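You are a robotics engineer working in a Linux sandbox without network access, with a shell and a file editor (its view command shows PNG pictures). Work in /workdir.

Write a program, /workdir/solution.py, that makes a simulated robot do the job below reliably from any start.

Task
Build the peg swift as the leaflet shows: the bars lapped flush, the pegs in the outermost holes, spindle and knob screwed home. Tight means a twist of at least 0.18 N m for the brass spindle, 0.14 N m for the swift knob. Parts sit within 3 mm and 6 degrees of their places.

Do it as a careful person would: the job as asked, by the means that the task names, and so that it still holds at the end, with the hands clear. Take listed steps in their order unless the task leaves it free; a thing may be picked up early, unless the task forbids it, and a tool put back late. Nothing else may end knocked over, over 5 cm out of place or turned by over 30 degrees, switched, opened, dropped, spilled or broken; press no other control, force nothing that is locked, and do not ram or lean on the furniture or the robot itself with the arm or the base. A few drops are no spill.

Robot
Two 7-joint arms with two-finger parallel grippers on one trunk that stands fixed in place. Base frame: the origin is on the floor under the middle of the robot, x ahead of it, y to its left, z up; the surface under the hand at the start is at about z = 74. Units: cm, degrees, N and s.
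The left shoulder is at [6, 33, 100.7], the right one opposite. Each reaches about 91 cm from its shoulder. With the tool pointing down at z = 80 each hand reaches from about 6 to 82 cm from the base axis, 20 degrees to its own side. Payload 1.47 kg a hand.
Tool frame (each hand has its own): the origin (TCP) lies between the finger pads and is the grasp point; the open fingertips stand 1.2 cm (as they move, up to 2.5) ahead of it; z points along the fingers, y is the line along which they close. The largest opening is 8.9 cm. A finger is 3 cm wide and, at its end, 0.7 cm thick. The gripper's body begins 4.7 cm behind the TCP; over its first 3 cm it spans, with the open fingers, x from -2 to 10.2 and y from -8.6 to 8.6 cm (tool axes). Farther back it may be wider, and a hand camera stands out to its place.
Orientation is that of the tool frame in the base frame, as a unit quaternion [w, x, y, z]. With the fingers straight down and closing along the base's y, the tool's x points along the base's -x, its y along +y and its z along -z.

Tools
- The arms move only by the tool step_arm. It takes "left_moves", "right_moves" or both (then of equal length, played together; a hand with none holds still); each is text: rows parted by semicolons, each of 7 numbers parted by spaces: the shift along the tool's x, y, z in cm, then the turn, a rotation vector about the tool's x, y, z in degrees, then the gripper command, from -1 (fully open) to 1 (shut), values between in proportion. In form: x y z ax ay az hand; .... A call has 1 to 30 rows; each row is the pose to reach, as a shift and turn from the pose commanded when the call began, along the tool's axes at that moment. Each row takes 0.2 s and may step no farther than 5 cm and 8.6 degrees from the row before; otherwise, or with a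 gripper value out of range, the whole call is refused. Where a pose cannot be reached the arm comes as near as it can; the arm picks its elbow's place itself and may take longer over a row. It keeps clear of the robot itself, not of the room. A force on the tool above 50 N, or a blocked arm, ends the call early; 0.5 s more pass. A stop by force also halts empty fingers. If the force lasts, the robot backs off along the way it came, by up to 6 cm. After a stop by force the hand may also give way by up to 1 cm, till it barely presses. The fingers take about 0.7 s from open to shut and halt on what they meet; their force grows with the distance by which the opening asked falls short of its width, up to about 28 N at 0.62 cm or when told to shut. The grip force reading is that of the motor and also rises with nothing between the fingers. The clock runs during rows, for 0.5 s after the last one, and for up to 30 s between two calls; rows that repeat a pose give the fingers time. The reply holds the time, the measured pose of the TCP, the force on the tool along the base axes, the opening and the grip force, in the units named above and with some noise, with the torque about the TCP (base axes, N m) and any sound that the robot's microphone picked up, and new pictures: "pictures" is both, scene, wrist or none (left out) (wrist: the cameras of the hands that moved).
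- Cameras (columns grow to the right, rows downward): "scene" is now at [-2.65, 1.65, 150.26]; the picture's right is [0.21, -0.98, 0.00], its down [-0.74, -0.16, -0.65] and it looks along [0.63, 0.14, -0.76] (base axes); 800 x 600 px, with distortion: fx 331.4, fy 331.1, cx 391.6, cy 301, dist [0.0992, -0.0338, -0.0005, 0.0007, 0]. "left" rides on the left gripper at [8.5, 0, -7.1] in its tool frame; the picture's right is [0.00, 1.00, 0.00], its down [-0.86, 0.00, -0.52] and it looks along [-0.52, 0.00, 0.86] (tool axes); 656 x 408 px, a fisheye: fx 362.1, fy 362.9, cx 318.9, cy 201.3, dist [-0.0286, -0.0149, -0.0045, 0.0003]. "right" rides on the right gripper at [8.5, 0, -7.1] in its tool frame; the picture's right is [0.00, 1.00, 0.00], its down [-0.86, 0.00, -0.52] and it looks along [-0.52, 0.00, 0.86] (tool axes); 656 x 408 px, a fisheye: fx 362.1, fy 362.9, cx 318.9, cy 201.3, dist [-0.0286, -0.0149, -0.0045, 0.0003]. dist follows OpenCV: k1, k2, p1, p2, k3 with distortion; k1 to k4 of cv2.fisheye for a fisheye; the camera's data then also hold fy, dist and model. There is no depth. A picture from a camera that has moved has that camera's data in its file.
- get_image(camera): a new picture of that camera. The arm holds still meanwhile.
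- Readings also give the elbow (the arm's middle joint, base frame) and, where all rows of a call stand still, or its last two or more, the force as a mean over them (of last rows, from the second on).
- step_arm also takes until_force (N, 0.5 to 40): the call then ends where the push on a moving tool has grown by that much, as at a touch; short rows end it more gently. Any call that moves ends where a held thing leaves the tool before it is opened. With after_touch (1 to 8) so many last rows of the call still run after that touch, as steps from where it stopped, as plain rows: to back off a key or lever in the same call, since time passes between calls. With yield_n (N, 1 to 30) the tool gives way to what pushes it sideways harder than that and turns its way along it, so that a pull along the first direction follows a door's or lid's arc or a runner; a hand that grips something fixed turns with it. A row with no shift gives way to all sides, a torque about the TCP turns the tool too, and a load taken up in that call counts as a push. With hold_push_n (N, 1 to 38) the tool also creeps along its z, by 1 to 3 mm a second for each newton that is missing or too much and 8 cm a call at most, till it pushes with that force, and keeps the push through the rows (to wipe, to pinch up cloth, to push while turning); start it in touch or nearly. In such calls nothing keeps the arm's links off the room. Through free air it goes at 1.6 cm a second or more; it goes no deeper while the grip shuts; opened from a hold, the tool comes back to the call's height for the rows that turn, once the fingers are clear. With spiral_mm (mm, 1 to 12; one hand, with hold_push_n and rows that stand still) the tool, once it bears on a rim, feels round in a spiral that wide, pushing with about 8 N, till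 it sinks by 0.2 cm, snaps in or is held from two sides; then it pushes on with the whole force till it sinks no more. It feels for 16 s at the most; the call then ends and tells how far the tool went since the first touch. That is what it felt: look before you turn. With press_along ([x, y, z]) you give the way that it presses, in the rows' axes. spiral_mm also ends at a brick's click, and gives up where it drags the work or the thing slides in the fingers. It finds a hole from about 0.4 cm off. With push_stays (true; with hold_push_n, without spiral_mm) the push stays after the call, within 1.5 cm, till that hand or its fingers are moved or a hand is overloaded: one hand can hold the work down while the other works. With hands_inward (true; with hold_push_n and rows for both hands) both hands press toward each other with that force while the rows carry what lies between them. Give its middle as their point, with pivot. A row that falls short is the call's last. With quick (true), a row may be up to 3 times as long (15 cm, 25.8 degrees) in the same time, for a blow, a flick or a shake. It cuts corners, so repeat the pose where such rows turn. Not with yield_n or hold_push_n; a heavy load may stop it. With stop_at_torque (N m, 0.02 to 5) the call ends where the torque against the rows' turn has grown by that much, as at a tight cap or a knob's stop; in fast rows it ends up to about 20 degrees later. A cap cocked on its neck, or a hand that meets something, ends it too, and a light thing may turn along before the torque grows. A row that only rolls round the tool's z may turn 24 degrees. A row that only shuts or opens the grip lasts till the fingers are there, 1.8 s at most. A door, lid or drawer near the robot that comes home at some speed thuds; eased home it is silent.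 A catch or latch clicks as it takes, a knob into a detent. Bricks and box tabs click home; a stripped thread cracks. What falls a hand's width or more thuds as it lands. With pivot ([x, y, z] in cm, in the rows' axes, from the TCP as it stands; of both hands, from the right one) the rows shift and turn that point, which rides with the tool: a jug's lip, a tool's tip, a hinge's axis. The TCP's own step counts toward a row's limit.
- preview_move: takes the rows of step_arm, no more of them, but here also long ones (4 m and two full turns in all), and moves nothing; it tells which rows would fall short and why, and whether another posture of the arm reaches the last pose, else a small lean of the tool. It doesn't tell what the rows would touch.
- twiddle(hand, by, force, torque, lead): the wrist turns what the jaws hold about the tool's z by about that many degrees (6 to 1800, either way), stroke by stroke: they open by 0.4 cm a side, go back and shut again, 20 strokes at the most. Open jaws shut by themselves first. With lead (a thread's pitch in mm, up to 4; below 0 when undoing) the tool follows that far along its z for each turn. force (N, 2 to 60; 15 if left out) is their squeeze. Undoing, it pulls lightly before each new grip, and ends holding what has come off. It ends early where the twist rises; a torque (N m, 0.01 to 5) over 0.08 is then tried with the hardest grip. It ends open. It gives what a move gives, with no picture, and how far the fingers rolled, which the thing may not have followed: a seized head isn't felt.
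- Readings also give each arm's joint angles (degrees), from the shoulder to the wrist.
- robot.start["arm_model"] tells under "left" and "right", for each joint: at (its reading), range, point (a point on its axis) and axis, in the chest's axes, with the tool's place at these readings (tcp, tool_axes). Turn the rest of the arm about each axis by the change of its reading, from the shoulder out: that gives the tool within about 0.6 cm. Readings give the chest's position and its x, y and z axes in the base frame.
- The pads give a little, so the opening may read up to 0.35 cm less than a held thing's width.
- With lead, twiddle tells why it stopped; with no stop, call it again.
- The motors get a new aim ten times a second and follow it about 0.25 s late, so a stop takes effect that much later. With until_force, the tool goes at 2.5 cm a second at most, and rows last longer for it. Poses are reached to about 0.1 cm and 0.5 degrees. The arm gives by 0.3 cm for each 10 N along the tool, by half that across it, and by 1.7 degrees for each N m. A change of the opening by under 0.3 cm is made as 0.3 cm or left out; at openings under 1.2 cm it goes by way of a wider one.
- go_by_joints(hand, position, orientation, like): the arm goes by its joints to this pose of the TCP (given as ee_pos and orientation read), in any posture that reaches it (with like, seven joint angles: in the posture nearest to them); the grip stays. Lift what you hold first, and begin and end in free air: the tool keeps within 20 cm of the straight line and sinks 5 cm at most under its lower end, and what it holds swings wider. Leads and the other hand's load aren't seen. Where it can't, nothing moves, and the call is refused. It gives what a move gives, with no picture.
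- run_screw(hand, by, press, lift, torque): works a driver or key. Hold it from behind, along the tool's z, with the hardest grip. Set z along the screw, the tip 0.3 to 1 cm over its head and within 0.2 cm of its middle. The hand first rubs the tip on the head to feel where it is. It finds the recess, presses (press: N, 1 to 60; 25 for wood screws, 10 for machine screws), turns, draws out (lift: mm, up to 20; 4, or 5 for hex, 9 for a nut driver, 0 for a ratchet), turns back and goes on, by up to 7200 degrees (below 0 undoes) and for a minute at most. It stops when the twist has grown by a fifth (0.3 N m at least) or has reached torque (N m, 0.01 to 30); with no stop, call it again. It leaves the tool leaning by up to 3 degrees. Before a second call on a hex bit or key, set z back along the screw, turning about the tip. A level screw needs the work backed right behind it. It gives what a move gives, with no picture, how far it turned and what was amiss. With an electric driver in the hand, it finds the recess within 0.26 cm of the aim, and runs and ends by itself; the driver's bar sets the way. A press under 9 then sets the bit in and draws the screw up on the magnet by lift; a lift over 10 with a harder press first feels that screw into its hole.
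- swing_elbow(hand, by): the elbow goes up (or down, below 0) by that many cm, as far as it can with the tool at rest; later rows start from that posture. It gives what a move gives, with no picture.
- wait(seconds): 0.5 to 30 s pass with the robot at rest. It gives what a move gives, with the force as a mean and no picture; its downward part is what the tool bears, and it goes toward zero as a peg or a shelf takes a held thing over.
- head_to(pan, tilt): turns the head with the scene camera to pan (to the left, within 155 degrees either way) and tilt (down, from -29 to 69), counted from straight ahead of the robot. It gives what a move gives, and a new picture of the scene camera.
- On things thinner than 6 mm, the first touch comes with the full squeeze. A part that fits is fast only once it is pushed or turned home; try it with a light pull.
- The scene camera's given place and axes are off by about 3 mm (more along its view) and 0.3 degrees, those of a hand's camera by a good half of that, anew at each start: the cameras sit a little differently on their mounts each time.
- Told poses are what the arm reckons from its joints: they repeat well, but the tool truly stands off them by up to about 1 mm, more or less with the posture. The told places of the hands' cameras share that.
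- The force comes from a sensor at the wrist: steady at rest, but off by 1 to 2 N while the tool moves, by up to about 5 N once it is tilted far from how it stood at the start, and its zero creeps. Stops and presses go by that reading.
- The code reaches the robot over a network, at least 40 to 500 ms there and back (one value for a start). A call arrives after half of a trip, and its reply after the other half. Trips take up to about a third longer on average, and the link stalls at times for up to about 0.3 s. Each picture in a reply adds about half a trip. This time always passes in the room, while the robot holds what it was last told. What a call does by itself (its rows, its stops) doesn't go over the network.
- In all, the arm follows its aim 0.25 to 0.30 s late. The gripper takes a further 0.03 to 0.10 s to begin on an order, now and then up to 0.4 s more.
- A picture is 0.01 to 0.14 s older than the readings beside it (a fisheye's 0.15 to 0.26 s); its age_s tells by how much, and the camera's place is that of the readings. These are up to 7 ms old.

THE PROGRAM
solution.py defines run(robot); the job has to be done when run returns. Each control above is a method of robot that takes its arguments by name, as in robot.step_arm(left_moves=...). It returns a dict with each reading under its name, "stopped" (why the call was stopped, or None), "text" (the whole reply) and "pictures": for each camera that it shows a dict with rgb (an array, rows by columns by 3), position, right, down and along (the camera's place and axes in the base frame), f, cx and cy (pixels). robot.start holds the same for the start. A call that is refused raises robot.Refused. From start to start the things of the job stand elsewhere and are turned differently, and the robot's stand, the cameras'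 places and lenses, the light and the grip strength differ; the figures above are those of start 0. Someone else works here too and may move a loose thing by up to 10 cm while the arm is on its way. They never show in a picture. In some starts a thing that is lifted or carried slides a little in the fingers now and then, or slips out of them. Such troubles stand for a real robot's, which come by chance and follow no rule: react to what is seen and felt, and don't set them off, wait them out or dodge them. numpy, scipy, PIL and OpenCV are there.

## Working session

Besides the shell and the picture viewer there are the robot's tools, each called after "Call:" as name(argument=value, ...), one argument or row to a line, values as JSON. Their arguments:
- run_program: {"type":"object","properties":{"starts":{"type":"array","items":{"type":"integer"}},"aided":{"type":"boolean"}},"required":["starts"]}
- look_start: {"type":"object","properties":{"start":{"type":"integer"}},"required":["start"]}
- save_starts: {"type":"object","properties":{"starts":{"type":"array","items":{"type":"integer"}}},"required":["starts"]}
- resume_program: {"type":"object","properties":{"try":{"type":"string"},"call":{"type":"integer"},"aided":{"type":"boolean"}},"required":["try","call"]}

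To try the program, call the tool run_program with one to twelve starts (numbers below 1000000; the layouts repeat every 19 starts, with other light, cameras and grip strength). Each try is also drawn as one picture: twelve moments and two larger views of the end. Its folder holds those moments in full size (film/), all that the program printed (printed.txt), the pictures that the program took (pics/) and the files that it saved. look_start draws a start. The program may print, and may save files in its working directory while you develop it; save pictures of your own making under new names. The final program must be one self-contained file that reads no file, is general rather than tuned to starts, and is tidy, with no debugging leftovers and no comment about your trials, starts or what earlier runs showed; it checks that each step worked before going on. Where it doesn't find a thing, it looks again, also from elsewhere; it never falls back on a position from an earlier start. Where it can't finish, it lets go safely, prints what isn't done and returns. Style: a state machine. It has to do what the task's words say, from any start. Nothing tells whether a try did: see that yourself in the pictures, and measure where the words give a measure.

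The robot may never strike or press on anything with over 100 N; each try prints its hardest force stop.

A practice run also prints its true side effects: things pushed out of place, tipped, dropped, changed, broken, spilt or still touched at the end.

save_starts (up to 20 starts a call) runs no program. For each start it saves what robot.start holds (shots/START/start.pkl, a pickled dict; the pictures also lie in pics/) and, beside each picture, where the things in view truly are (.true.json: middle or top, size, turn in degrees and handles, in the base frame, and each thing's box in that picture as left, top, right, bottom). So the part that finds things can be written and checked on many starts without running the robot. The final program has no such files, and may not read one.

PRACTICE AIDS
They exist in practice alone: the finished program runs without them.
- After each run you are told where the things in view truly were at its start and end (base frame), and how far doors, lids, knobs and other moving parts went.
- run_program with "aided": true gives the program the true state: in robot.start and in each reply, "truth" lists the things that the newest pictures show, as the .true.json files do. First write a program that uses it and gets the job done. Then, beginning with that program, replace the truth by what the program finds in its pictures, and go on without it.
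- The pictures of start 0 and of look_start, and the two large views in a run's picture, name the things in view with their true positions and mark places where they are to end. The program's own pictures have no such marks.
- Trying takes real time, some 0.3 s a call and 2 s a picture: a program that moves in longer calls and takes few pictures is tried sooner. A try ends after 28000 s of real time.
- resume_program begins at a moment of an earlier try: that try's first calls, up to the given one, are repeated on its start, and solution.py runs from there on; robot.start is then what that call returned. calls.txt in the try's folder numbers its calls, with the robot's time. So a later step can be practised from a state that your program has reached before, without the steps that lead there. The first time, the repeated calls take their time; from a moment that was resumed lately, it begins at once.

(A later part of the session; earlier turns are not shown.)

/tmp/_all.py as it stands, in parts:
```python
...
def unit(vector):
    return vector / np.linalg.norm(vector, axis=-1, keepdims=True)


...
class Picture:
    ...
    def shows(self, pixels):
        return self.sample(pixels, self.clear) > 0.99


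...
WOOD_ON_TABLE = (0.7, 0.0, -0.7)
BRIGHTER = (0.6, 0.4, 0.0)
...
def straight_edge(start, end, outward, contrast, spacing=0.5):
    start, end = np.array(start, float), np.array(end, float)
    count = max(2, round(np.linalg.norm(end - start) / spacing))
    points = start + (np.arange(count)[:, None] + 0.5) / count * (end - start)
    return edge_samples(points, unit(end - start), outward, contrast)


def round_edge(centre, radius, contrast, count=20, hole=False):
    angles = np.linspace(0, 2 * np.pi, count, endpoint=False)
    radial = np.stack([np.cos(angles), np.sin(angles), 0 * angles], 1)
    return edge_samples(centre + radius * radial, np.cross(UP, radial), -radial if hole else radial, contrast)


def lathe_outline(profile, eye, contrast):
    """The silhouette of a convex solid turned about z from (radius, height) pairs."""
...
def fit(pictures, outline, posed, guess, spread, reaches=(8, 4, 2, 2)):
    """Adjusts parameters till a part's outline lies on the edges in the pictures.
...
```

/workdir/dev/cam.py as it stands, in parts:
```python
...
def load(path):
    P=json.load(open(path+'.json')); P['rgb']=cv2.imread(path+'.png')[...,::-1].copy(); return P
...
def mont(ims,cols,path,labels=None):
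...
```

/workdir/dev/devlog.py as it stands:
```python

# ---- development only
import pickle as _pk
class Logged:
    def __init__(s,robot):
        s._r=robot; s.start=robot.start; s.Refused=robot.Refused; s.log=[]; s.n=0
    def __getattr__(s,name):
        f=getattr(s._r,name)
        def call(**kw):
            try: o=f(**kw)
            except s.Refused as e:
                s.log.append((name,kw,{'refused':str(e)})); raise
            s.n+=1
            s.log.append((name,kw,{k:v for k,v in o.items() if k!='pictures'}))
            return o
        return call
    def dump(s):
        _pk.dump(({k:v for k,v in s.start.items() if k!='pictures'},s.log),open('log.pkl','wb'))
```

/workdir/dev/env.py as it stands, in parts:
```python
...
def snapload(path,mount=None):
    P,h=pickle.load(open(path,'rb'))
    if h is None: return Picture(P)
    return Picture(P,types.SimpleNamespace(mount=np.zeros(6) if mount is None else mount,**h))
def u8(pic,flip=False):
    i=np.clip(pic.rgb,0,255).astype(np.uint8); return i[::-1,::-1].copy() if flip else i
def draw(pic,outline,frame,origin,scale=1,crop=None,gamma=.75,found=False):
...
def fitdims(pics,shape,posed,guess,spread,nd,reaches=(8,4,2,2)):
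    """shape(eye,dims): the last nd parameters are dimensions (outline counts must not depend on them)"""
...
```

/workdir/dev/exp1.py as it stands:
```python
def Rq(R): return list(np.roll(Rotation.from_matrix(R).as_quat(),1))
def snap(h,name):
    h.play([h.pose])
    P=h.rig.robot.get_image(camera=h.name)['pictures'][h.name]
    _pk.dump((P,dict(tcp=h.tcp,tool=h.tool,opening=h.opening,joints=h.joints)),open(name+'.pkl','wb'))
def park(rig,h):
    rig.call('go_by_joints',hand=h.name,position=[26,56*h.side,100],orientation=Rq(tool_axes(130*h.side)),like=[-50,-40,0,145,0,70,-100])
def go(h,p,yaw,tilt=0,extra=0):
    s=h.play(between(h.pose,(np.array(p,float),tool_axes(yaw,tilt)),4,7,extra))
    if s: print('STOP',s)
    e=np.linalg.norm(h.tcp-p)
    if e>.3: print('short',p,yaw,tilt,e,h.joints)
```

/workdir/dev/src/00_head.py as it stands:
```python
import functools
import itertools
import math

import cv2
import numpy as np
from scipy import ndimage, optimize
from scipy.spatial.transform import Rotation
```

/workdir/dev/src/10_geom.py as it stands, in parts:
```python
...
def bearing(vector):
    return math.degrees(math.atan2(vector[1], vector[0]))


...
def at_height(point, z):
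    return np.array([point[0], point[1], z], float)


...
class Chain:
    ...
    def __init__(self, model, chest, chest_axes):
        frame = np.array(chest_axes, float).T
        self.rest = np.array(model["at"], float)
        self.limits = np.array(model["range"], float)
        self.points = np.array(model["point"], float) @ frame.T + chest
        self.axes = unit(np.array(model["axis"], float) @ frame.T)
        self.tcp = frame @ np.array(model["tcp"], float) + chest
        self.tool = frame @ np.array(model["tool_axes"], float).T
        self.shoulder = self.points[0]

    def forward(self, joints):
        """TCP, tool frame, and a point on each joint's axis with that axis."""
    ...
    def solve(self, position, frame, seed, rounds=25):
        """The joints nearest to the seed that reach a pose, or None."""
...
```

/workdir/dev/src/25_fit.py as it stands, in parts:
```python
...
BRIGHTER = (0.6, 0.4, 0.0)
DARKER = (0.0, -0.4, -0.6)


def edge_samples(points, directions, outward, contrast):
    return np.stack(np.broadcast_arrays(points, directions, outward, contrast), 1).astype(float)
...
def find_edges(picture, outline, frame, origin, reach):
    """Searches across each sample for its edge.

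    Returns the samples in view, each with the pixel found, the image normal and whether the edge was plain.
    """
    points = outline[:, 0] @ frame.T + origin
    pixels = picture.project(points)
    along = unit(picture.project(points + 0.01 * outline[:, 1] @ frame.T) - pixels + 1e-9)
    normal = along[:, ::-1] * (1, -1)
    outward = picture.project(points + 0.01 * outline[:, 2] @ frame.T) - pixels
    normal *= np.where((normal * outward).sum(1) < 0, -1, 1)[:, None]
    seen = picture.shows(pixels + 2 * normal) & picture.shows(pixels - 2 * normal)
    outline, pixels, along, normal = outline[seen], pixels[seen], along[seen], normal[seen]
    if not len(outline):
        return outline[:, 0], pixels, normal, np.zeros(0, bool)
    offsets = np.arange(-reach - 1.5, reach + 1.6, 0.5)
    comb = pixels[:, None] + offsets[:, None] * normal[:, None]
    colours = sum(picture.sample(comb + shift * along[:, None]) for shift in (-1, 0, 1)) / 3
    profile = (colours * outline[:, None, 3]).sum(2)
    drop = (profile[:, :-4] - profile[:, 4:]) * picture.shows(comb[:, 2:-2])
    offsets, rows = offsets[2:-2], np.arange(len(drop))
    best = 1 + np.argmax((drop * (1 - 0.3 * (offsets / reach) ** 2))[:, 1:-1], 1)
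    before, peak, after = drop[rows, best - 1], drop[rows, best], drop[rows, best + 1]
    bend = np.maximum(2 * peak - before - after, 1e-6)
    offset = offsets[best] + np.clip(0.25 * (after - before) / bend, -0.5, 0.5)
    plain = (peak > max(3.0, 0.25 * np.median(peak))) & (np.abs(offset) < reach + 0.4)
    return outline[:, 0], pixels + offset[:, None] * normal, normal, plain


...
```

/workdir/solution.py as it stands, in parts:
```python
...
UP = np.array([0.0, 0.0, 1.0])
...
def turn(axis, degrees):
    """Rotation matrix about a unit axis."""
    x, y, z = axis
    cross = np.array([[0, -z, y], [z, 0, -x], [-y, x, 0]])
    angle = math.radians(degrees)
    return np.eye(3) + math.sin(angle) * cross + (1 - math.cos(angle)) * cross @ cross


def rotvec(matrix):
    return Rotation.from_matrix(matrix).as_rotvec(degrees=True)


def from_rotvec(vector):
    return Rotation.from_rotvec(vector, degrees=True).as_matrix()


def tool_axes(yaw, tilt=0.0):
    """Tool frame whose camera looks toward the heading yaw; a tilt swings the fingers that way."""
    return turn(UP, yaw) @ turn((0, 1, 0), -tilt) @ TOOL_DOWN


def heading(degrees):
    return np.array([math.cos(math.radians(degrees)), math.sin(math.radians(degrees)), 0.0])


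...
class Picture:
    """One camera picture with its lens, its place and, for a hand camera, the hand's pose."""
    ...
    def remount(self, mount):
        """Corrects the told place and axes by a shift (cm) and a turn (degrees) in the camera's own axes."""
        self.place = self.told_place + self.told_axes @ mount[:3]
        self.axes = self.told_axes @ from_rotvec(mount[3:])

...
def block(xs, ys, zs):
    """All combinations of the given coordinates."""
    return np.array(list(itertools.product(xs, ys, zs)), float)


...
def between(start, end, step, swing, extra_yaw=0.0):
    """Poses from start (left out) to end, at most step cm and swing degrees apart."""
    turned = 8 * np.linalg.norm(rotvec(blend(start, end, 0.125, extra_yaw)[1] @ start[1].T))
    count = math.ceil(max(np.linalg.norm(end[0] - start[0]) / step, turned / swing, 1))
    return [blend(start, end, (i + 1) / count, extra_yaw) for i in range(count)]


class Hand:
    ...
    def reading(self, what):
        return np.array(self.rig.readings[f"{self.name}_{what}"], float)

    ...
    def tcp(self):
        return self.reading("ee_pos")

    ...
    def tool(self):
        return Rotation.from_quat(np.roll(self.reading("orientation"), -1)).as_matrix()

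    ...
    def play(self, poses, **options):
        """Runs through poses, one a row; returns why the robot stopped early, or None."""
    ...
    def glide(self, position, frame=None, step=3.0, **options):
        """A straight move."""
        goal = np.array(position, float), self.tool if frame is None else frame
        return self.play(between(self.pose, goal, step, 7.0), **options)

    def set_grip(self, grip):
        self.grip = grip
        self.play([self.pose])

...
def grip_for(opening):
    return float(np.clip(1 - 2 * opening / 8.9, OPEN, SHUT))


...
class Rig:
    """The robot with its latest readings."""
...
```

View /tmp/a.png

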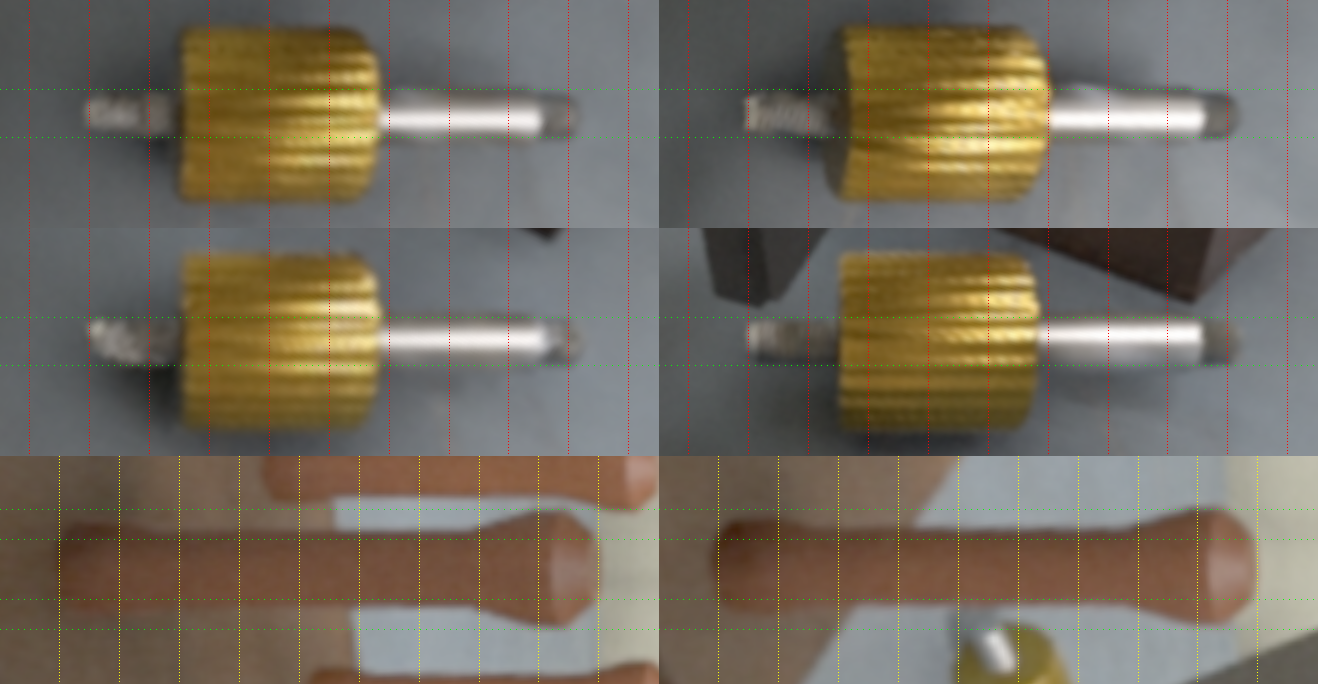

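```bash
cd /workdir; cat > dev/src/30_parts.py <<'EOF'


# ---------------------------------------------------------------- the parts
# Each part's frame has its origin under its middle and z up, as it stands in the finished swift.

@dataclasses.dataclass(frozen=True)
class Bar:
    length: float
    width: float
    bottom: float
    top: float
    bore: float
    peg_holes: tuple
    notch_up: bool

    def edges(self, eye):
        parts = []
        for side in (1, -1):
            y, z = side * self.width / 2, self.bottom if side * eye[1] > self.width / 2 else self.top
            for end in (1, -1):
                parts.append(straight_edge((end * (self.width / 2 + 0.6), y, z), (end * (self.length / 2 - 0.3), y, z),
                                           (0, side, 0), WOOD_ON_TABLE, 0.35))
            x, z = side * self.length / 2, self.bottom if side * eye[0] > self.length / 2 else self.top
            parts.append(straight_edge((x, 0.3 - self.width / 2, z), (x, self.width / 2 - 0.3, z),
                                       (side, 0, 0), WOOD_ON_TABLE, 0.2))
        return np.concatenate(parts)

    def holes(self, _eye):
        return np.concatenate([round_edge((side * x, 0, self.top), PEG_HOLE, BRIGHTER, hole=True)
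                               for x in self.peg_holes for side in (1, -1)] or [np.zeros((0, 4, 3))])

    def middle(self, _eye):
        z = (self.bottom + self.top) / 2 if self.notch_up else self.top
        return round_edge((0, 0, z), self.bore, BRIGHTER, 28, hole=True)

    def outline(self, eye):
        return np.concatenate([self.edges(eye), self.holes(eye), self.middle(eye)])

    def corners(self, margin=0.0):
        x, y = self.length / 2 + margin, self.width / 2 + margin
        return block((-x, x), (-y, y), (self.bottom, self.top))


PEG_HOLE = 0.455
LOWER_FOOT = Bar(28.0, 4.0, 0.2, 2.15, 0.395, (), True)
UPPER_FOOT = Bar(28.0, 4.0, 0.2, 2.15, 0.43, (), False)
LOWER_ARM = Bar(42.0, 3.6, 0.03, 1.78, 0.535, (11.0, 15.0, 19.0), True)
UPPER_ARM = Bar(42.0, 3.6, 0.03, 1.78, 0.535, (11.0, 15.0, 19.0), False)
EOF
sed -i 's/^import functools/import dataclasses\nimport functools/' dev/src/00_head.py
cat >> dev/exp1.py <<'EOF'
def lying(pics,outline,pos,yaw,reaches=(16,8,4,2,2),zs=.15):
    p,sh=fit(pics,outline,lambda p,_:(turn(UP,p[3]),p[:3]),[*pos,yaw],[1,1,zs,4],reaches); print('lying',np.round(p,3),'%.2f'%sh); return p[:3],p[3]
def held(pic,outline,F,O,reaches=(12,6,3,2,2),sp=(.5,.1,.3,1,3,1)):
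    po=lambda p,k:(k.tool@from_rotvec(p[3:])@F,k.tcp+k.tool@(O+p[:3]))
    p,sh=fit([pic],outline,po,np.zeros(6),sp,reaches); print('held',np.round(p,3),'%.2f'%sh); return from_rotvec(p[3:])@F,O+p[:3]
def look(h,name=None):
    h.play([h.pose])
    P=h.rig.robot.get_image(camera=h.name)['pictures'][h.name]
    if name: _pk.dump((P,dict(tcp=h.tcp,tool=h.tool,opening=h.opening,joints=h.joints)),open(name+'.pkl','wb'))
    return Picture(P,h)
def calib(h,bar,pos,yaw,at,yaws):
    pics=[]
    for y in yaws:
        go(h,at,y); pics.append(look(h))
    pos,yaw=lying(pics,bar.outline,pos,yaw)
    def posed(p,pic):
        pic.remount(p[4:]); return turn(UP,p[3]),p[:3]
    p,sh=fit(pics,bar.outline,posed,[*pos,yaw]+[0]*6,[1,1,1,3]+[.2]*6,(6,3,2,2)); print('calib',np.round(p,3),sh); h.mount=p[4:]
def exact(h,p,R,n=3):
    for i in range(n):
        s=h.play(between(h.pose,(p,R),2,5)+[(p,R)])
        e=h.tcp-p; a=np.linalg.norm(rotvec(h.tool@R.T))
        if np.linalg.norm(e)<.03 and a<.15: break
    print('exact',i,np.round(e,2),'%.2f'%a,s)
def F(h): return np.round(h.reading('contact_force'),1),np.round(h.reading('moment'),2)
def down(h,d,f,step=.1):
    z=h.tcp; s=h.glide(h.tcp-d*UP,step=step,until_force=f); print('down',np.round(h.tcp-z,2),h.tcp,F(h),(s or '')[:60],h.rig.readings.get('sound'))
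EOF
cat dev/src/*.py dev/devlog.py dev/exp1.py > solution.py; cat >> solution.py <<'EOF'
def run(robot):
    robot=Logged(robot); rig=Rig(robot); L,R=rig.left,rig.right
    np.set_printoptions(suppress=True,precision=3)
    try:
        park(rig,L); park(rig,R)
        go(R,[52,-10,98],-130); go(R,[50,10,92],-90)
        calib(R,LOWER_ARM,[48.7,34.5,73.95],91,[50,16,86],(-5,-90,-180,-260))
        go(R,[52,-10,98],-130);park(rig,R)
        go(L,[52,24,95],90)
        calib(L,LOWER_ARM,[48.7,34.5,73.95],91,[52,24,86],(45,135,225,300))
        go(L,[63,32,88],270)
        pos,yaw=lying([look(L)],UPPER_FOOT.outline,[63.3,36.7,73.95],93)
        L.grip=grip_for(6.2)
        R0=tool_axes(yaw+180); p=pos+4.4*heading(yaw+180)+2.85*UP
        exact(L,p+4*UP,R0); exact(L,p,R0)
        L.set_grip(1); print('open',L.opening,L.reading('grasp_force'),F(L))
        Fh,Oh=L.tool.T@turn(UP,yaw),L.tool.T@(pos-L.tcp)
        L.glide(L.tcp+8*UP); rig.call('wait',seconds=1); print('weight',L.reading('mean force'),F(L))
        Fh,Oh=held(look(L,'h0'),UPPER_FOOT.outline,Fh,Oh)
        go(L,[56,12,86],184)
        pos,yaw=lying([look(L,'h1')],LOWER_FOOT.outline,[60.6,5.74,73.95],4.4) if 0 else ([60.6,5.74,73.95],4.4)
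        go(L,[54,10,86],94); a=look(L,'h2')
        go(L,[60.3,10.1,85],94); b=look(L,'h3')
        lying([a],LOWER_FOOT.outline,pos,yaw,(6,3,2));lying([b],LOWER_FOOT.outline,pos,yaw,(6,3,2))
        pos,yaw=lying([a,b],LOWER_FOOT.outline,pos,yaw,(6,3,2))
        Fh,Oh=held(b,UPPER_FOOT.outline,Fh,Oh)
        Rt=turn(UP,yaw-90)@Fh.T; pt=pos-Rt@Oh
        exact(L,pt+2.5*UP,Rt); look(L,'h4'); print('target',pt)
        down(L,3,4); look(L,'h5')
        down(L,1,10); look(L,'h6')
        L.set_grip(grip_for(6)); L.glide(L.tcp+6*UP); c=look(L,'h7')
        lying([c],UPPER_FOOT.outline,pos,yaw+90,zs=1);lying([c],LOWER_FOOT.edges,pos,yaw,zs=1)
        L.set_grip(1); exact(L,pos+6*UP,tool_axes(yaw+90)); down(L,3,3); down(L,1,20); down(L,1,10)
        L.glide(L.tcp+4*UP); exact(L,pos+6*UP+5*heading(yaw),tool_axes(yaw+90)); down(L,3,3)
        L.glide(L.tcp+6*UP); L.set_grip(-1);c=look(L,'h8')
        lying([c],UPPER_FOOT.outline,pos,yaw+90,zs=1);lying([c],LOWER_FOOT.edges,pos,yaw,zs=1)
        go(L,[50,30,98],90); park(rig,L)
    finally: robot.dump()
EOF
```

```text
(no output)
```

Call:
run_program(
  starts=[8],
)

```text
start 8: the program ran to its end; ended at 138 s after 85 calls; force stops 0; side effects: none; picture: runs/009_start8/film.png
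truly, at the start (base frame, cm): 
truly, at the end (base frame, cm): 
lying [48.758 34.658 73.951 90.811] 0.32
calib [48.712 34.544 74.468 91.059  0.206  0.165 -0.029 -0.266 -0.156 -0.173] 0.9261501210653753
lying [48.526 34.694 73.875 90.875] 0.42
calib [48.691 34.536 73.929 90.92   0.182 -0.008 -0.072 -0.088  0.112 -0.005] 0.9365798414496036
lying [63.318 36.673 73.952 92.913] 0.99
exact 2 [ 0.06  0.   -0.  ] 0.20 None
exact 2 [-0.   -0.02 -0.  ] 0.31 None
open 4.01 21.5 (array([0. , 0.4, 2.6]), array([-0.15,  0.  , -0.02]))
weight [ 0.14  0.21 -1.52] (array([ 0. ,  0.2, -1.6]), array([-0.1 , -0.01,  0.  ]))
held [-0.051 -0.017  0.023 -0.271 -0.094  0.06 ] 0.66
lying [60.568  5.708 73.861  4.428] 0.62
lying [60.554  5.738 73.905  4.384] 0.74
lying [60.564  5.74  73.886  4.384] 0.68
held [ 0.039  0.101 -0.163 -1.481 -2.881 -0.89 ] 0.81
exact 2 [-0.05  0.02 -0.02] 0.28 None
target [60.305 10.288 76.474]
down [ 0.07 -0.08 -1.99] [60.33 10.23 76.95] (array([ 0.9, -0.4,  0.6]), array([ 0.2 ,  0.06, -0.01])) stopped in row 23 (left hand): the force on the tool changed None
down [ 0.01 -0.01  0.01] [60.33 10.24 76.95] (array([-0.3,  0.5,  0.8]), array([ 0.01,  0.06, -0.01])) stopped in row 7 (left hand): the force on the tool changed  None
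lying [60.631  5.764 73.933 93.778] 1.00
lying [60.58   5.751 73.897  4.005] 0.96
exact 2 [-0.04 -0.   -0.01] 0.27 None
down [ 0.05  0.02 -1.3 ] [60.57  5.76 78.58] (array([0.1, 0. , 0.7]), array([0.  , 0.02, 0.  ])) stopped in row 16 (left hand): the force on the tool changed None
down [ 0.03 -0.03 -0.01] [60.6   5.73 78.57] (array([-6.7,  5.5, 17. ]), array([ 0.04,  0.21, -0.01]))  None
down [ 0.03 -0.08  0.04] [60.63  5.65 78.61] (array([-0.8,  0.8,  2.1]), array([-0.07,  0.03, -0.01])) stopped in row 7 (left hand): the force on the tool changed  None
exact 2 [ 0.04 -0.01  0.01] 0.54 None
down [ 0.02  0.01 -1.31] [65.61  6.12 78.59] (array([ 0.3,  0.1, -0.1]), array([-0.01,  0.05,  0.  ])) stopped in row 15 (left hand): the force on the tool changed None
lying [60.045  6.426 72.475 93.794] 0.72
lying [60.698  5.698 73.922  3.77 ] 0.98
```

```bash
cd /workdir; cat > /tmp/t.py <<'EOF'
exec(open('/workdir/dev/env.py').read())
st,log=pickle.load(open('runs/009_start8/log.pkl','rb'))
prev=st; Q=lambda o:Rotation.from_quat(np.roll(o['left_orientation'],-1)).as_matrix()
for i,(name,kw,o) in enumerate(log):
    if 'left_ee_pos' not in o: continue
    if name=='step_arm' and 'left_moves' in kw:
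        rows=np.array([[float(v) for v in r.split()] for r in kw['left_moves'].split(';')]); r=rows[-1]
        if len(rows)<=2 and i>25:
            R0=Q(prev); print(i,len(rows),'cmd',r[:6],'got',R0.T@(np.array(o['left_ee_pos'])-prev['left_ee_pos']),rotvec(R0.T@Q(o)))
    prev=o
mont([u8(snapload(f'runs/009_start8/h{i}.pkl')) for i in (0,2,3,5)],2,'/tmp/a.png')
EOF
time python3 /tmp/t.py
```

```text
26 1 cmd [0. 0. 0. 0. 0. 0.] got [-0.02  0.01  0.01] [-0.    0.    0.26]
29 1 cmd [0. 0. 0. 0. 0. 0.] got [0.01 0.02 0.02] [0. 0. 0.]
32 1 cmd [0. 0. 0. 0. 0. 0.] got [ 0.01 -0.02 -0.  ] [-0.16  0.   -0.08]
35 2 cmd [-0.05  0.04  0.02 -0.08 -0.08 -0.32] got [-0.08  0.01 -0.01] [ 0.   -0.   -0.49]
36 2 cmd [ 0.03  0.03  0.03 -0.08 -0.08  0.17] got [0.03 0.09 0.03] [0. 0. 0.]
38 2 cmd [ 0.02 -0.01 -0.04  0.24  0.25 -0.32] got [ 0.1   0.   -0.01] [ 0.15  0.49 -0.49]
39 2 cmd [-0.08 -0.01 -0.03  0.09 -0.24  0.17] got [-0.1  -0.02 -0.03] [0. 0. 0.]
40 1 cmd [0. 0. 0. 0. 0. 0.] got [-0.01 -0.02 -0.11] [ 0.18 -0.48  0.  ]
43 1 cmd [0. 0. 0. 0. 0. 0.] got [0. 0. 0.] [0. 0. 0.]
47 1 cmd [0. 0. 0. 0. 0. 0.] got [0.01 0.01 0.02] [ 0.   -0.   -0.08]
49 2 cmd [ 0.37 -6.28  1.03 -0.32 -0.01  0.3 ] got [ 0.34 -6.31  1.09] [-0.49 -0.02  0.57]
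50 1 cmd [0. 0. 0. 0. 0. 0.] got [-0.02  0.05  0.  ] [-0.    0.   -0.08]
53 2 cmd [-0.11 -0.04 -0.02  0.16 -0.09  0.11] got [-0.14 -0.11 -0.05] [ 0.41 -0.23  0.09]
54 2 cmd [ 0.04  0.07  0.03 -0.25  0.13  0.01] got [0.01 0.11 0.06] [0. 0. 0.]
55 1 cmd [0. 0. 0. 0. 0. 0.] got [-0.    0.    0.01] [0. 0. 0.]
58 1 cmd [0. 0. 0. 0. 0. 0.] got [-0.02  0.01  0.01] [-0.08 -0.08 -0.  ]
61 1 cmd [0. 0. 0. 0. 0. 0.] got [-0.05  0.04  0.03] [ 0.08 -0.08  0.  ]
63 1 cmd [0. 0. 0. 0. 0. 0.] got [-0.01 -0.   -0.  ] [0. 0. 0.]
64 2 cmd [ 0.28 -0.18 -5.99  0.    0.    0.  ] got [ 0.17 -0.13 -5.98] [0. 0. 0.]
65 1 cmd [0. 0. 0. 0. 0. 0.] got [ 0.08 -0.01 -0.02] [0. 0. 0.]
67 1 cmd [0. 0. 0. 0. 0. 0.] got [-0.    0.01 -0.  ] [0. 0. 0.]
69 2 cmd [-0.03 -0.01 -0.03 -0.15 -0.33 -0.09] got [-0.06 -0.04 -0.03] [ 0.02 -0.49  0.  ]
70 2 cmd [ 0.03  0.04  0.   -0.17  0.16 -0.09] got [0.02 0.08 0.01] [-0.41  0.07  0.  ]
74 2 cmd [-0.01  0.02 -4.    0.    0.    0.  ] got [-0.06  0.16 -3.89] [-0.08 -0.08 -0.  ]
76 2 cmd [ 0.1   0.07  0.01 -0.07 -0.25 -0.09] got [ 0.12  0.13 -0.01] [ 0.02 -0.49  0.  ]
77 2 cmd [-0.02 -0.06  0.02 -0.09  0.24 -0.09] got [-0.   -0.1   0.01] [ 0.06  0.57 -0.49]
79 2 cmd [ 0.03 -0.02 -6.    0.    0.    0.  ] got [ 0.07 -0.04 -5.98] [-0.23 -0.25 -0.  ]
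80 1 cmd [0. 0. 0. 0. 0. 0.] got [0.01 0.01 0.01] [0. 0. 0.]
81 1 cmd [0. 0. 0. 0. 0. 0.] got [0. 0. 0.] [0. 0. 0.]
real	0m1.010s
user	0m0.754s
sys	0m0.174s
```

View /tmp/a.png

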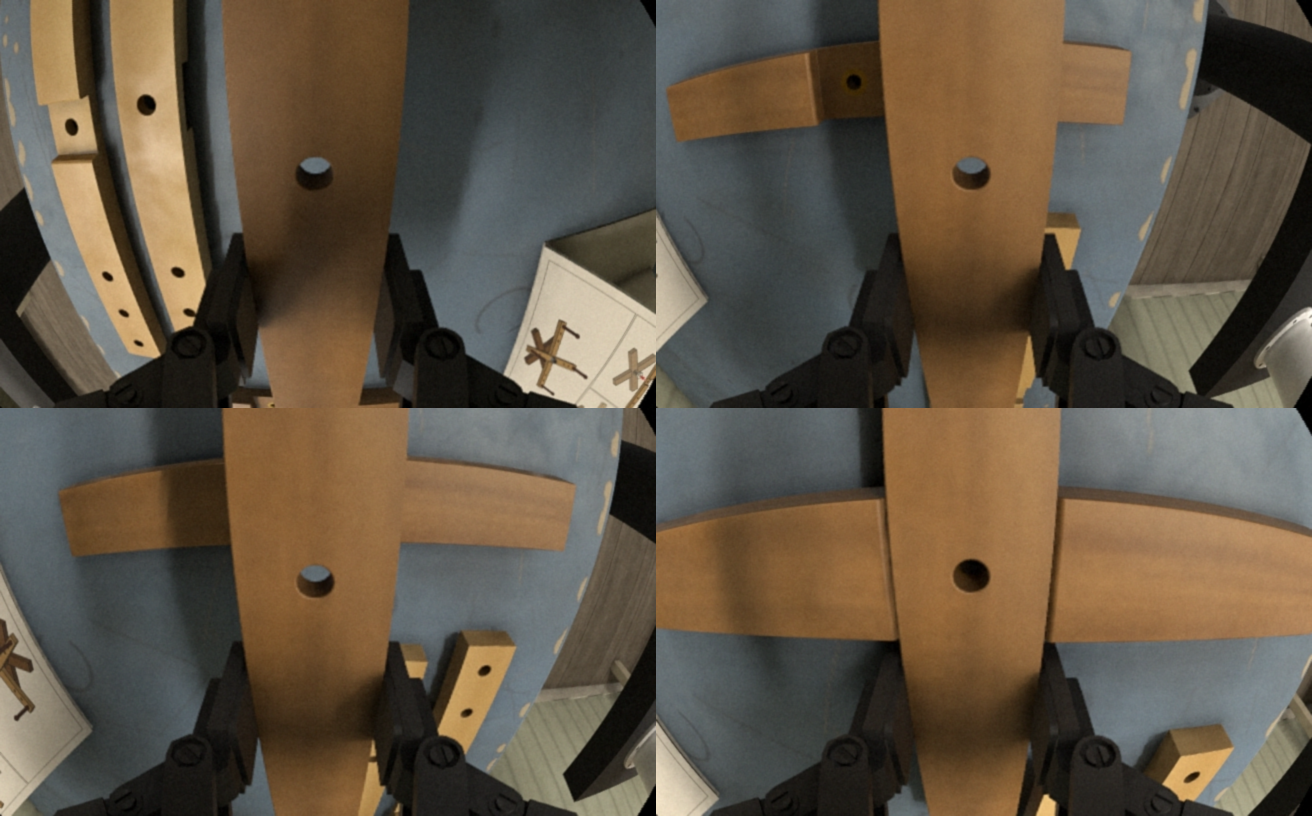

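```bash
cd /workdir; python3 - <<'EOF'
s=open('dev/src/10_geom.py').read()
s+='''
    def follow(self, poses, joints):
        """The joints in which the arm ends a run through the poses, or None if it would near a limit."""
        for position, frame in poses:
            reached = self.solve(position, frame, joints)
            if reached is None or np.abs(reached - joints).max() > 25 or not self.at_ease(reached):
                return None
            joints = reached
        return joints

    def at_ease(self, joints):
        points = self.forward(joints)[2]
        return bool((joints > self.limits[:, 0] + 8).all() and (joints < self.limits[:, 1] - 8).all()
                    and np.linalg.norm(points[4] - self.shoulder) < self.span - 0.7
                    and points[3, 2] > self.shoulder[2] + 2)
'''
s=s.replace("""        self.shoulder = self.points[0]
""","""        self.shoulder = self.points[0]
        self.span = np.linalg.norm(self.points[3] - self.points[0]) + np.linalg.norm(self.points[4] - self.points[3])
""")
open('dev/src/10_geom.py','w').write(s)
EOF
cat >> dev/exp1.py <<'EOF'
def plan(h,goals,cruise=95):
    for p,R in goals:
        p=np.array(p,float)
        for ex in (0,360,-360):
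            a=(at_height(h.tcp,max(h.tcp[2],cruise)),h.tool); b=(at_height(p,max(p[2],cruise)),R)
            poses=between(h.pose,a,3,7)+between(a,b,3.5,7,ex)+between(b,(p,R),3,7)
            q=h.chain.follow(poses,h.joints)
            if q is not None:
                s=h.play(poses); print('plan',p,'yaw %.0f'%(bearing(R[:,1])-90),ex,q.round(),h.joints,s); return p,R
    raise Exception('no plan')
def servo(h,pt,target,R,tol=.04):
    for i in range(6):
        e=target-(h.tcp+h.tool@pt)
        if i and np.linalg.norm(e)<tol: break
        if i==0: g=(target-R@pt,R); h.play(between(h.pose,g,2,5)+[g])
        else: g=(h.tcp+.7*e,h.tool); h.play([g,g])
    print('servo',i,np.round(target-(h.tcp+h.tool@pt),2),np.round(rotvec(h.tool@R.T),2))
BRASS=(.4,.3,-.7)
def barrel(eye): return lathe_outline([(1.45,-1.5),(1.45,1.5)],eye,BRASS)
def cross(eye):
    T=turn(UP,90); o=UPPER_FOOT.edges(T.T@eye); o[:,:3]=o[:,:3]@T.T
    return np.concatenate([LOWER_FOOT.edges(eye),o])
def setup(robot):
    robot=Logged(robot); rig=Rig(robot); np.set_printoptions(suppress=True,precision=3)
    rig.left.mount=np.array([0.182,-0.008,-0.072,-0.088,0.112,-0.005]); rig.right.mount=np.array([0.206,-0.115,0.433,-0.266,-0.156,-0.173])
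    return robot,rig,rig.left,rig.right
EOF
cat dev/src/*.py dev/devlog.py dev/exp1.py > solution.py; cat >> solution.py <<'EOF'
def run(robot):
    robot,rig,L,R=setup(robot)
    try:
        plan(R,[([56,0,88],tool_axes(-90))],98)
        base,byaw=lying([look(R)],cross,[60.7,5.7,73.93],3.8)
        R.grip=grip_for(5.5)
        plan(R,[([66,-14,88],tool_axes(35.4,10))],95)
        pic=look(R,'s0')
        p,sh=fit([pic],barrel,lambda p,_:(turn(UP,p[3])@turn((0,1,0),90),p[:3]),[70.27,-12.37,75.38,-144.6],[1,1,.05,10]); print(p,sh)
        c,a=p[:3],p[3]; T=tool_axes(a+180,25); S=turn(UP,a)@turn((0,1,0),90)
        g=c-T[:,2]*1.65
        servo(R,np.zeros(3),g+4*UP,T); servo(R,np.zeros(3),g,T); R.set_grip(1); print(R.opening,F(R))
        Fh,Oh=R.tool.T@S,R.tool.T@(c-R.tcp)
        R.glide(R.tcp+6*UP); look(R,'s1')
        T0=tool_axes(0,-65)
        Oh0=Oh
        p,T=plan(R,[(base+12*UP-tool_axes(y,-65)@Oh,tool_axes(y,-65)) for y in (270,285,255,300,240,180,165,150,135)],94)
        pic=look(R,'s2'); base,byaw=lying([pic],cross,base,byaw,(4,2,2))
        Fh,Oh=held(pic,barrel,Fh,Oh,sp=(.3,.1,.3,.5,1,.5))
        print('axis',R.tool@Fh[:,2])
        tip=Oh-3.1*Fh[:,2]
        servo(R,tip,base+2.5*UP,T); look(R,'s3')
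        down(R,2.2,3); print('tip',R.tcp+R.tool@tip-base); look(R,'s4')
        R.set_grip(grip_for(5)); look(R,'s5'); R.glide(R.tcp-4*R.tool[:,2]+1*UP); R.glide(R.tcp+6*UP)
        plan(R,[(base+13*UP,tool_axes(y)) for y in (-145,)],90); look(R,'s6')
        servo(R,np.zeros(3),base+5.9*UP,R.tool); look(R,'s7')
    finally: robot.dump()
EOF
```

```text
(no output)
```

Call:
resume_program(
  try="runs/009_start8",
  call=85,
)

```text
start 8: the program crashed; ended at 202 s after 40 calls; force stops 0; side effects: none; picture: runs/010_start8/film.png
truly, at the start (base frame, cm): 
truly, at the end (base frame, cm): 
plan [56.  0. 88.] yaw -90 0 [ -2.  39.  47.  90. -30.  65. -38.] [  0.   37.4  43.6  90.2 -27.8  63.8 -39.6] None
lying [60.783  5.715 73.918  4.06 ] 0.85
plan [ 66. -14.  88.] yaw 35 -360 [ 13.  29.   4.  95.   2.  46. 160.] [ 13.8  28.8   3.3  95.2   2.7  46.7 159.2] None
[  70.415  -12.248   75.254 -144.913] 0.9054054054054054
servo 5 [-0.05  0.03 -0.  ] [-0.23 -0.38 -0.24]
servo 5 [-0.01 -0.01  0.01] [ 0.16  0.24 -0.12]
2.99 (array([-0.5, -1.2,  2. ]), array([-0.07, -0.07, -0.06]))
plan [60.283  4.166 86.557] yaw -105 360 [  4.  54.  11.  88. -92. -47.  43.] [  4.5  54.4  11.5  87.3 -92.7 -47.4  43.5] None
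lying [60.818  5.788 73.938  3.92 ] 0.76
held [-0.587 -0.037  0.594 -0.009  0.739 -0.021] 0.24
axis [-0.01  -0.009  1.   ]
servo 4 [ 0.01  0.03 -0.  ] [-0.17  0.09 -0.09]
down [ 0.03  0.04 -1.33] [60.27  3.95 79.64] (array([-0.3,  0.7,  0.1]), array([-0.04, -0.03, -0.08])) stopped in row 17 (right hand): the force on the tool change None
tip [0.02  0.022 1.178]
Traceback (most recent call last):
  File "solution.py", line 566, in run
    plan(R,[(base+13*UP,tool_axes(y)) for y in (-145,)],90); look(R,'s6')
    ~~~~^^^^^^^^^^^^^^^^^^^^^^^^^^^^^^^^^^^^^^^^^^^^^^^^^^^
  File "solution.py", line 525, in plan
    raise Exception('no plan')
Exception: no plan
```

```bash
cd /workdir; cat > dev/sh.py <<'EOF'
exec(open('/workdir/dev/env.py').read())
d=sys.argv[1]; n=sys.argv[2:]
mont([(255*(u8(snapload(f'{d}/{i}.pkl'))/255)**.8).astype(np.uint8) for i in n],2,'/tmp/a.png',n)
EOF
python3 dev/sh.py runs/010_start8 s0 s1 s2 s3 s4 s5; tail -5 runs/010_start8/calls.txt
```

```text
121 198.2 s step_arm
122 199.2 s step_arm
123 199.4 s get_image
124 200.8 s step_arm
125 202.0 s step_arm
```

View /tmp/a.png

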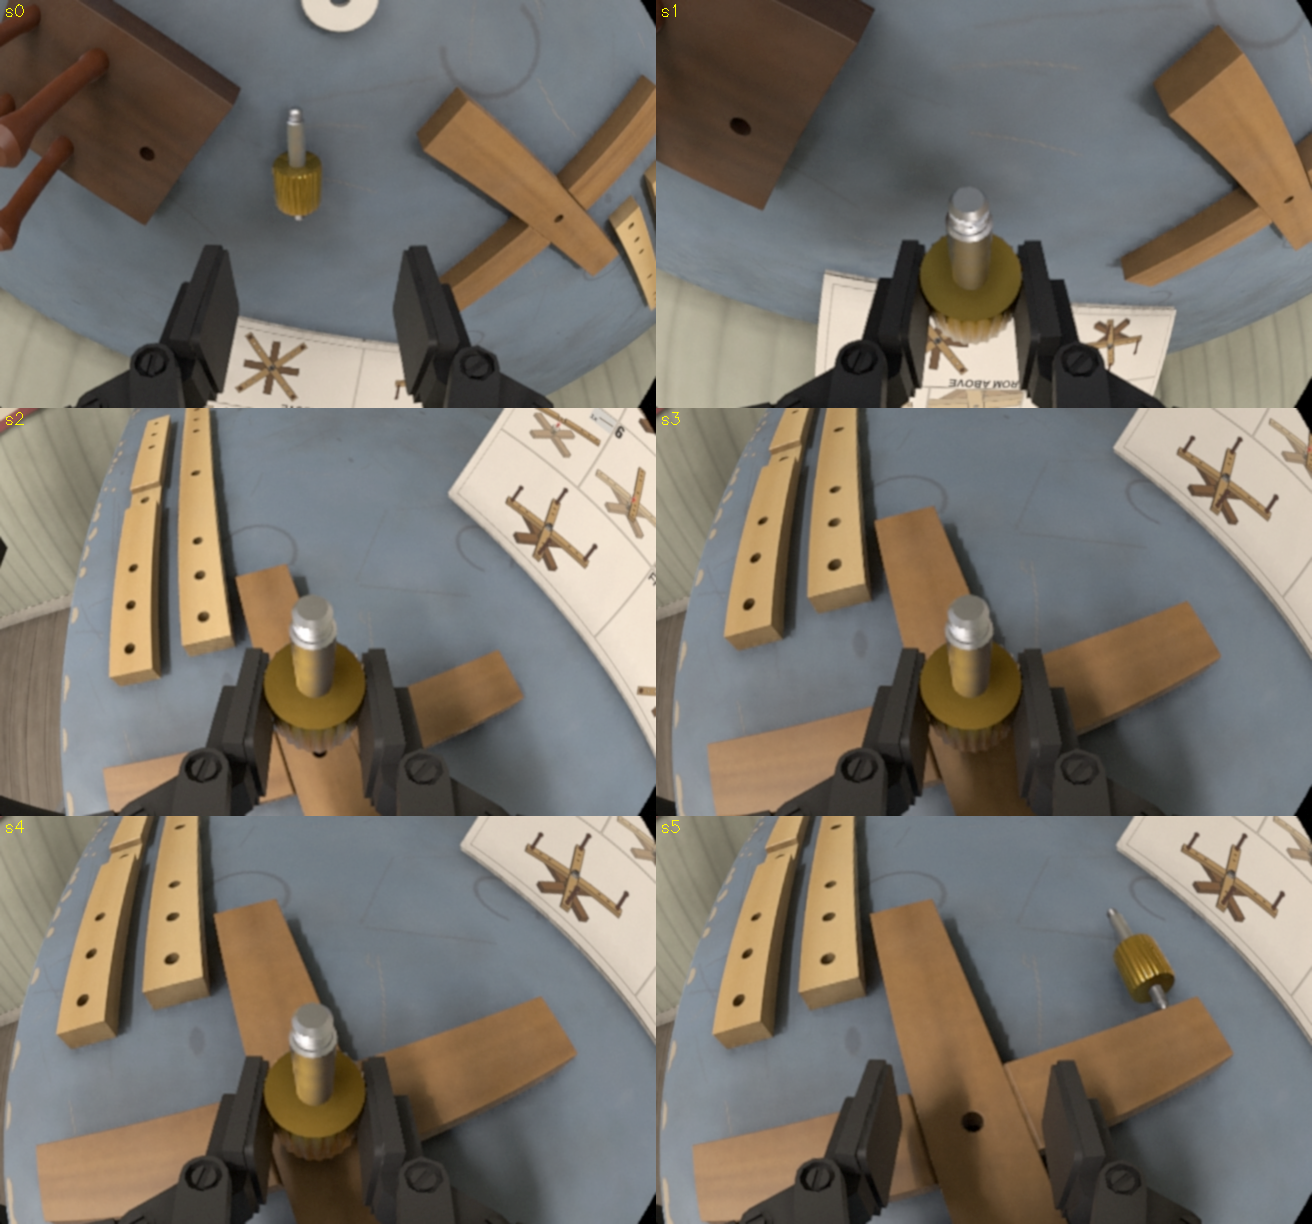

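```bash
cd /workdir; cat > /tmp/t.py <<'EOF'
exec(open('/workdir/dev/env.py').read())
m=np.array([0.206,-0.115,0.433,-0.266,-0.156,-0.173])
pics=[snapload(f'runs/010_start8/s{i}.pkl',m) for i in (1,2,3,4)]
T=tool_axes(0,25); F=T.T@turn(UP,180)@turn((0,1,0),90); O=np.array([0,0,1.65])
def o(eye):
    return np.concatenate([round_edge((0,0,1.5),1.45,BRIGHTER,40),round_edge((0,0,-1.5),1.5,BRIGHTER,40),round_edge((0,0,5.1),.28,BRIGHTER,12),round_edge((0,0,4.5),.4,BRIGHTER,16),round_edge((0,0,1.5),.4,BRIGHTER,16)])
mont([draw(p,o,p.tool@F,p.tcp+p.tool@O,3,(200,200)) for p in pics[:2]],2,'/tmp/a.png')
EOF
python3 /tmp/t.py
```

```text
(no output)
```

View /tmp/a.png

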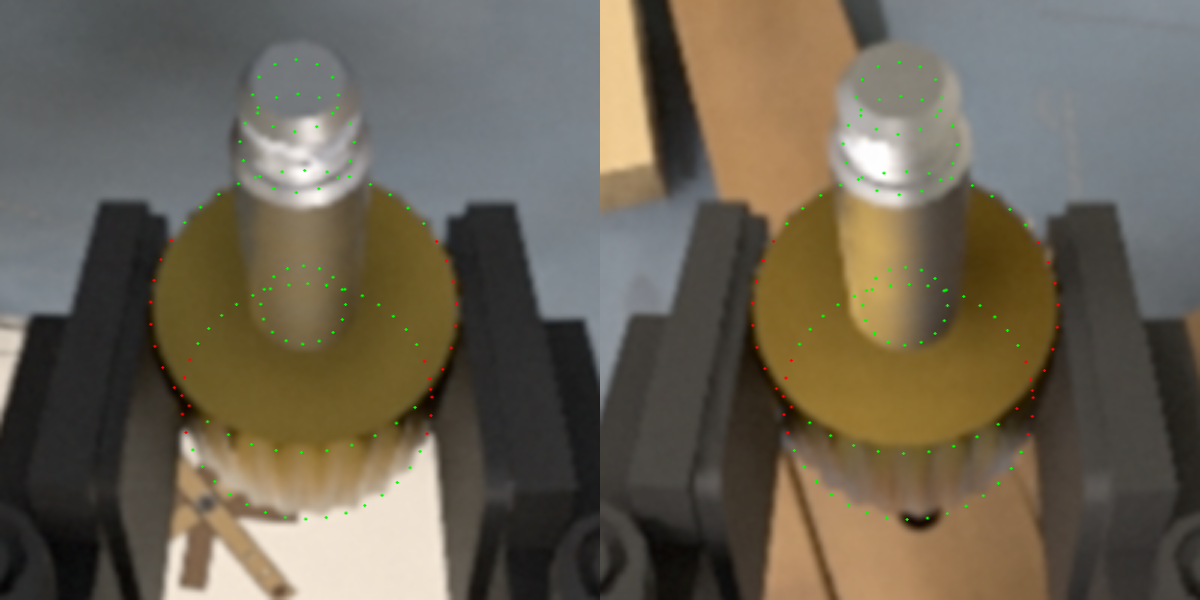

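```bash
cd /workdir; python3 - <<'EOF'
s=open('dev/src/25_fit.py').read()
s=s.replace("""    profile = (colours * outline[:, None, 3]).sum(2)
    drop = (profile[:, :-4] - profile[:, 4:]) * picture.shows(comb[:, 2:-2])
""","""    change = colours[:, :-4] - colours[:, 4:]
    drop = np.where(outline[:, 3].any(1)[:, None], (change * outline[:, None, 3]).sum(2),
                    0.5 * np.linalg.norm(change, axis=2)) * picture.shows(comb[:, 2:-2])
""")
s=s.replace("DARKER = (0.0, -0.4, -0.6)\n","DARKER = (0.0, -0.4, -0.6)\nYELLOWER = (0.0, 0.8, -1.0)\nANY_CHANGE = (0.0, 0.0, 0.0)\n")
open('dev/src/25_fit.py','w').write(s)
EOF
cat >> dev/exp1.py <<'EOF'
def unmask(pic):
    m=np.zeros(pic.rgb.shape[:2],np.float32); m[2:-2,2:-2]=1; pic.clear=m; return pic
def sp_held(eye,d=(1.42,5.1,.3,1.5)):
    rim=round_edge((0,0,1.5),d[0],YELLOWER,60)
    e=unit(eye*(1,1,0)); rim=rim[rim[:,2]@e>-.85]
    tip=round_edge((0,0,d[1]),d[2],ANY_CHANGE,24)
    far=round_edge((0,0,-1.5),d[3],ANY_CHANGE,60); far=far[far[:,2]@e>.7]
    return np.concatenate([rim,tip,far])
EOF
cat > /tmp/t.py <<'EOF'
exec(open('/workdir/dev/env.py').read()); exec(open('/workdir/dev/exp1.py').read())
m=np.array([0.206,-0.115,0.433,-0.266,-0.156,-0.173])
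pics=[unmask(snapload(f'runs/010_start8/s{i}.pkl',m)) for i in (1,2,3,4)]
T=tool_axes(0,25); F0=T.T@turn(UP,180)@turn((0,1,0),90); O=np.array([0,0,1.65])
po=lambda p,k:(k.tool@from_rotvec(p[3:6])@F0,k.tcp+k.tool@(O+p[:3]))
p,sh,md=fitdims(pics,sp_held,po,[0]*6+[1.42,5.2,.3,1.47],[.1,.1,.1,.5,.2,.5]+[.2]*4,4,(4,3,2,2)); print(np.round(p,3).tolist(),sh,md)
o=lambda e:sp_held(e,p[6:])
mont([draw(k,o,*po(p,k),3,(200,200)) for k in pics[:2]],2,'/tmp/a.png')
for k in pics: held(k,o,F0,O,(8,4,2,2),(.3,.1,.3,.5,3,.5))
EOF
python3 /tmp/t.py
```

```text
[-0.02, 0.006, 0.087, 0.004, -0.25, 0.008, 1.45, 5.241, 0.303, 1.475] 0.8362573099415205 0.48528943316065876
held [-0.03  0.01  0.06  0.01 -0.2   0.02] 0.81
held [-0.03 -0.01  0.08  0.01 -0.34  0.02] 0.92
held [ 0.01  0.01  0.08 -0.   -0.27 -0.  ] 0.96
held [-0.01  0.02  0.08  0.   -0.31  0.  ] 0.94
```

```bash
cd /workdir; sed -i 's/d=(1.42,5.1,.3,1.5)/d=(1.45,5.24,.3,1.475)/' dev/exp1.py; cat >> dev/exp1.py <<'EOF'
def gbj(h,p,R,like):
    o=h.rig.call('go_by_joints',hand=h.name,position=[float(v) for v in p],orientation=Rq(R),like=like); print('gbj',h.joints,o['stopped'])
def tw(h,**kw):
    t=h.rig.readings['clock']; o=h.rig.call('twiddle',hand=h.name,**kw)
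    print('twiddle',kw,'%.1fs'%(o['clock']-t),h.tcp,'yaw %.0f'%(bearing(h.tool[:,1])-90),h.opening,{k:v for k,v in o.items() if not k.startswith(('left','right','chest','head','text','pict','clock'))})
    print([l for l in o['text'].split('\n') if not l.startswith(('left_','right_','chest','head','clock'))])
EOF
cat dev/src/*.py dev/devlog.py dev/exp1.py > solution.py; cat >> solution.py <<'EOF'
def run(robot):
    robot,rig,L,R=setup(robot)
    try:
        R.grip=grip_for(5.5)
        plan(R,[([66,-14,88],tool_axes(35.4,10))],95)
        pic=look(R); base,byaw=[60.8,5.75,73.93],4
        p,sh=fit([pic],barrel,lambda p,_:(turn(UP,p[3])@turn((0,1,0),90),p[:3]),[70.27,-12.37,75.38,-144.6],[1,1,.05,10]); print(p,sh)
        c,a=p[:3],p[3]; T=tool_axes(a+180,25); S=turn(UP,a)@turn((0,1,0),90)
        g=c-T[:,2]*1.65
        servo(R,np.zeros(3),g+4*UP,T); servo(R,np.zeros(3),g,T); R.set_grip(1); print(R.opening,F(R))
        Fh,Oh=R.tool.T@S,R.tool.T@(c-R.tcp)
        R.glide(R.tcp+6*UP)
        p,T=plan(R,[(base+8.5*UP-tool_axes(y,-65)@Oh,tool_axes(y,-65)) for y in (180,165,150,135,270,285,255,300,240,)],94)
        pic=look(R,'s2'); base,byaw=lying([pic],cross,base,byaw,(4,2,2))
        Fh,Oh=held(unmask(pic),sp_held,Fh,Oh,(8,4,2,2),sp=(.3,.1,.3,.5,3,.5))
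        print('axis',R.tool@Fh[:,2])
        tip=Oh-3.1*Fh[:,2]
        servo(R,tip,base+2.5*UP,T); 
        down(R,2.2,3); print('tip',R.tcp+R.tool@tip-base); look(R,'s4')
        R.set_grip(grip_for(5)); look(R,'s5'); R.glide(R.tcp-4*R.tool[:,2]+1*UP); R.glide(R.tcp+14*UP)
        gbj(R,base+18*UP,tool_axes(-145),[0,30,35,90,-15,60,0]); 
        servo(R,np.zeros(3),base+5.9*UP,R.tool); look(R,'s7')
        tw(R,by=720,force=15,torque=.25,lead=1.25)
        pic=look(R,'s8'); lying([pic],cross,base,byaw,(8,4,2,2))
    finally: robot.dump()
EOF
```

```text
(no output)
```

Call:
resume_program(
  try="runs/009_start8",
  call=85,
)

```text
start 8: the program crashed; ended at 138 s after 0 calls; force stops 0; side effects: none; picture: runs/011_start8/film.png
truly, at the start (base frame, cm): 
truly, at the end (base frame, cm): 
Traceback (most recent call last):
  File "solution.py", line 563, in run
    plan(R,[([66,-14,88],tool_axes(35.4,10))],95)
    ~~~~^^^^^^^^^^^^^^^^^^^^^^^^^^^^^^^^^^^^^^^^^
  File "solution.py", line 528, in plan
    raise Exception('no plan')
Exception: no plan
```

```bash
cd /workdir; sed -i 's/^        plan(R,\[(\[66,-14,88\],tool_axes(35.4,10))\],95)/        gbj(R,[60,-14,100],tool_axes(35.4,10),[30,20,-20,95,0,46,150]); plan(R,[([66,-14,88],tool_axes(35.4,10))],95)/' solution.py; grep -n "gbj(R,\[60" solution.py | cut -c1-60
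```

```text
563:        gbj(R,[60,-14,100],tool_axes(35.4,10),[30,20,-20
```

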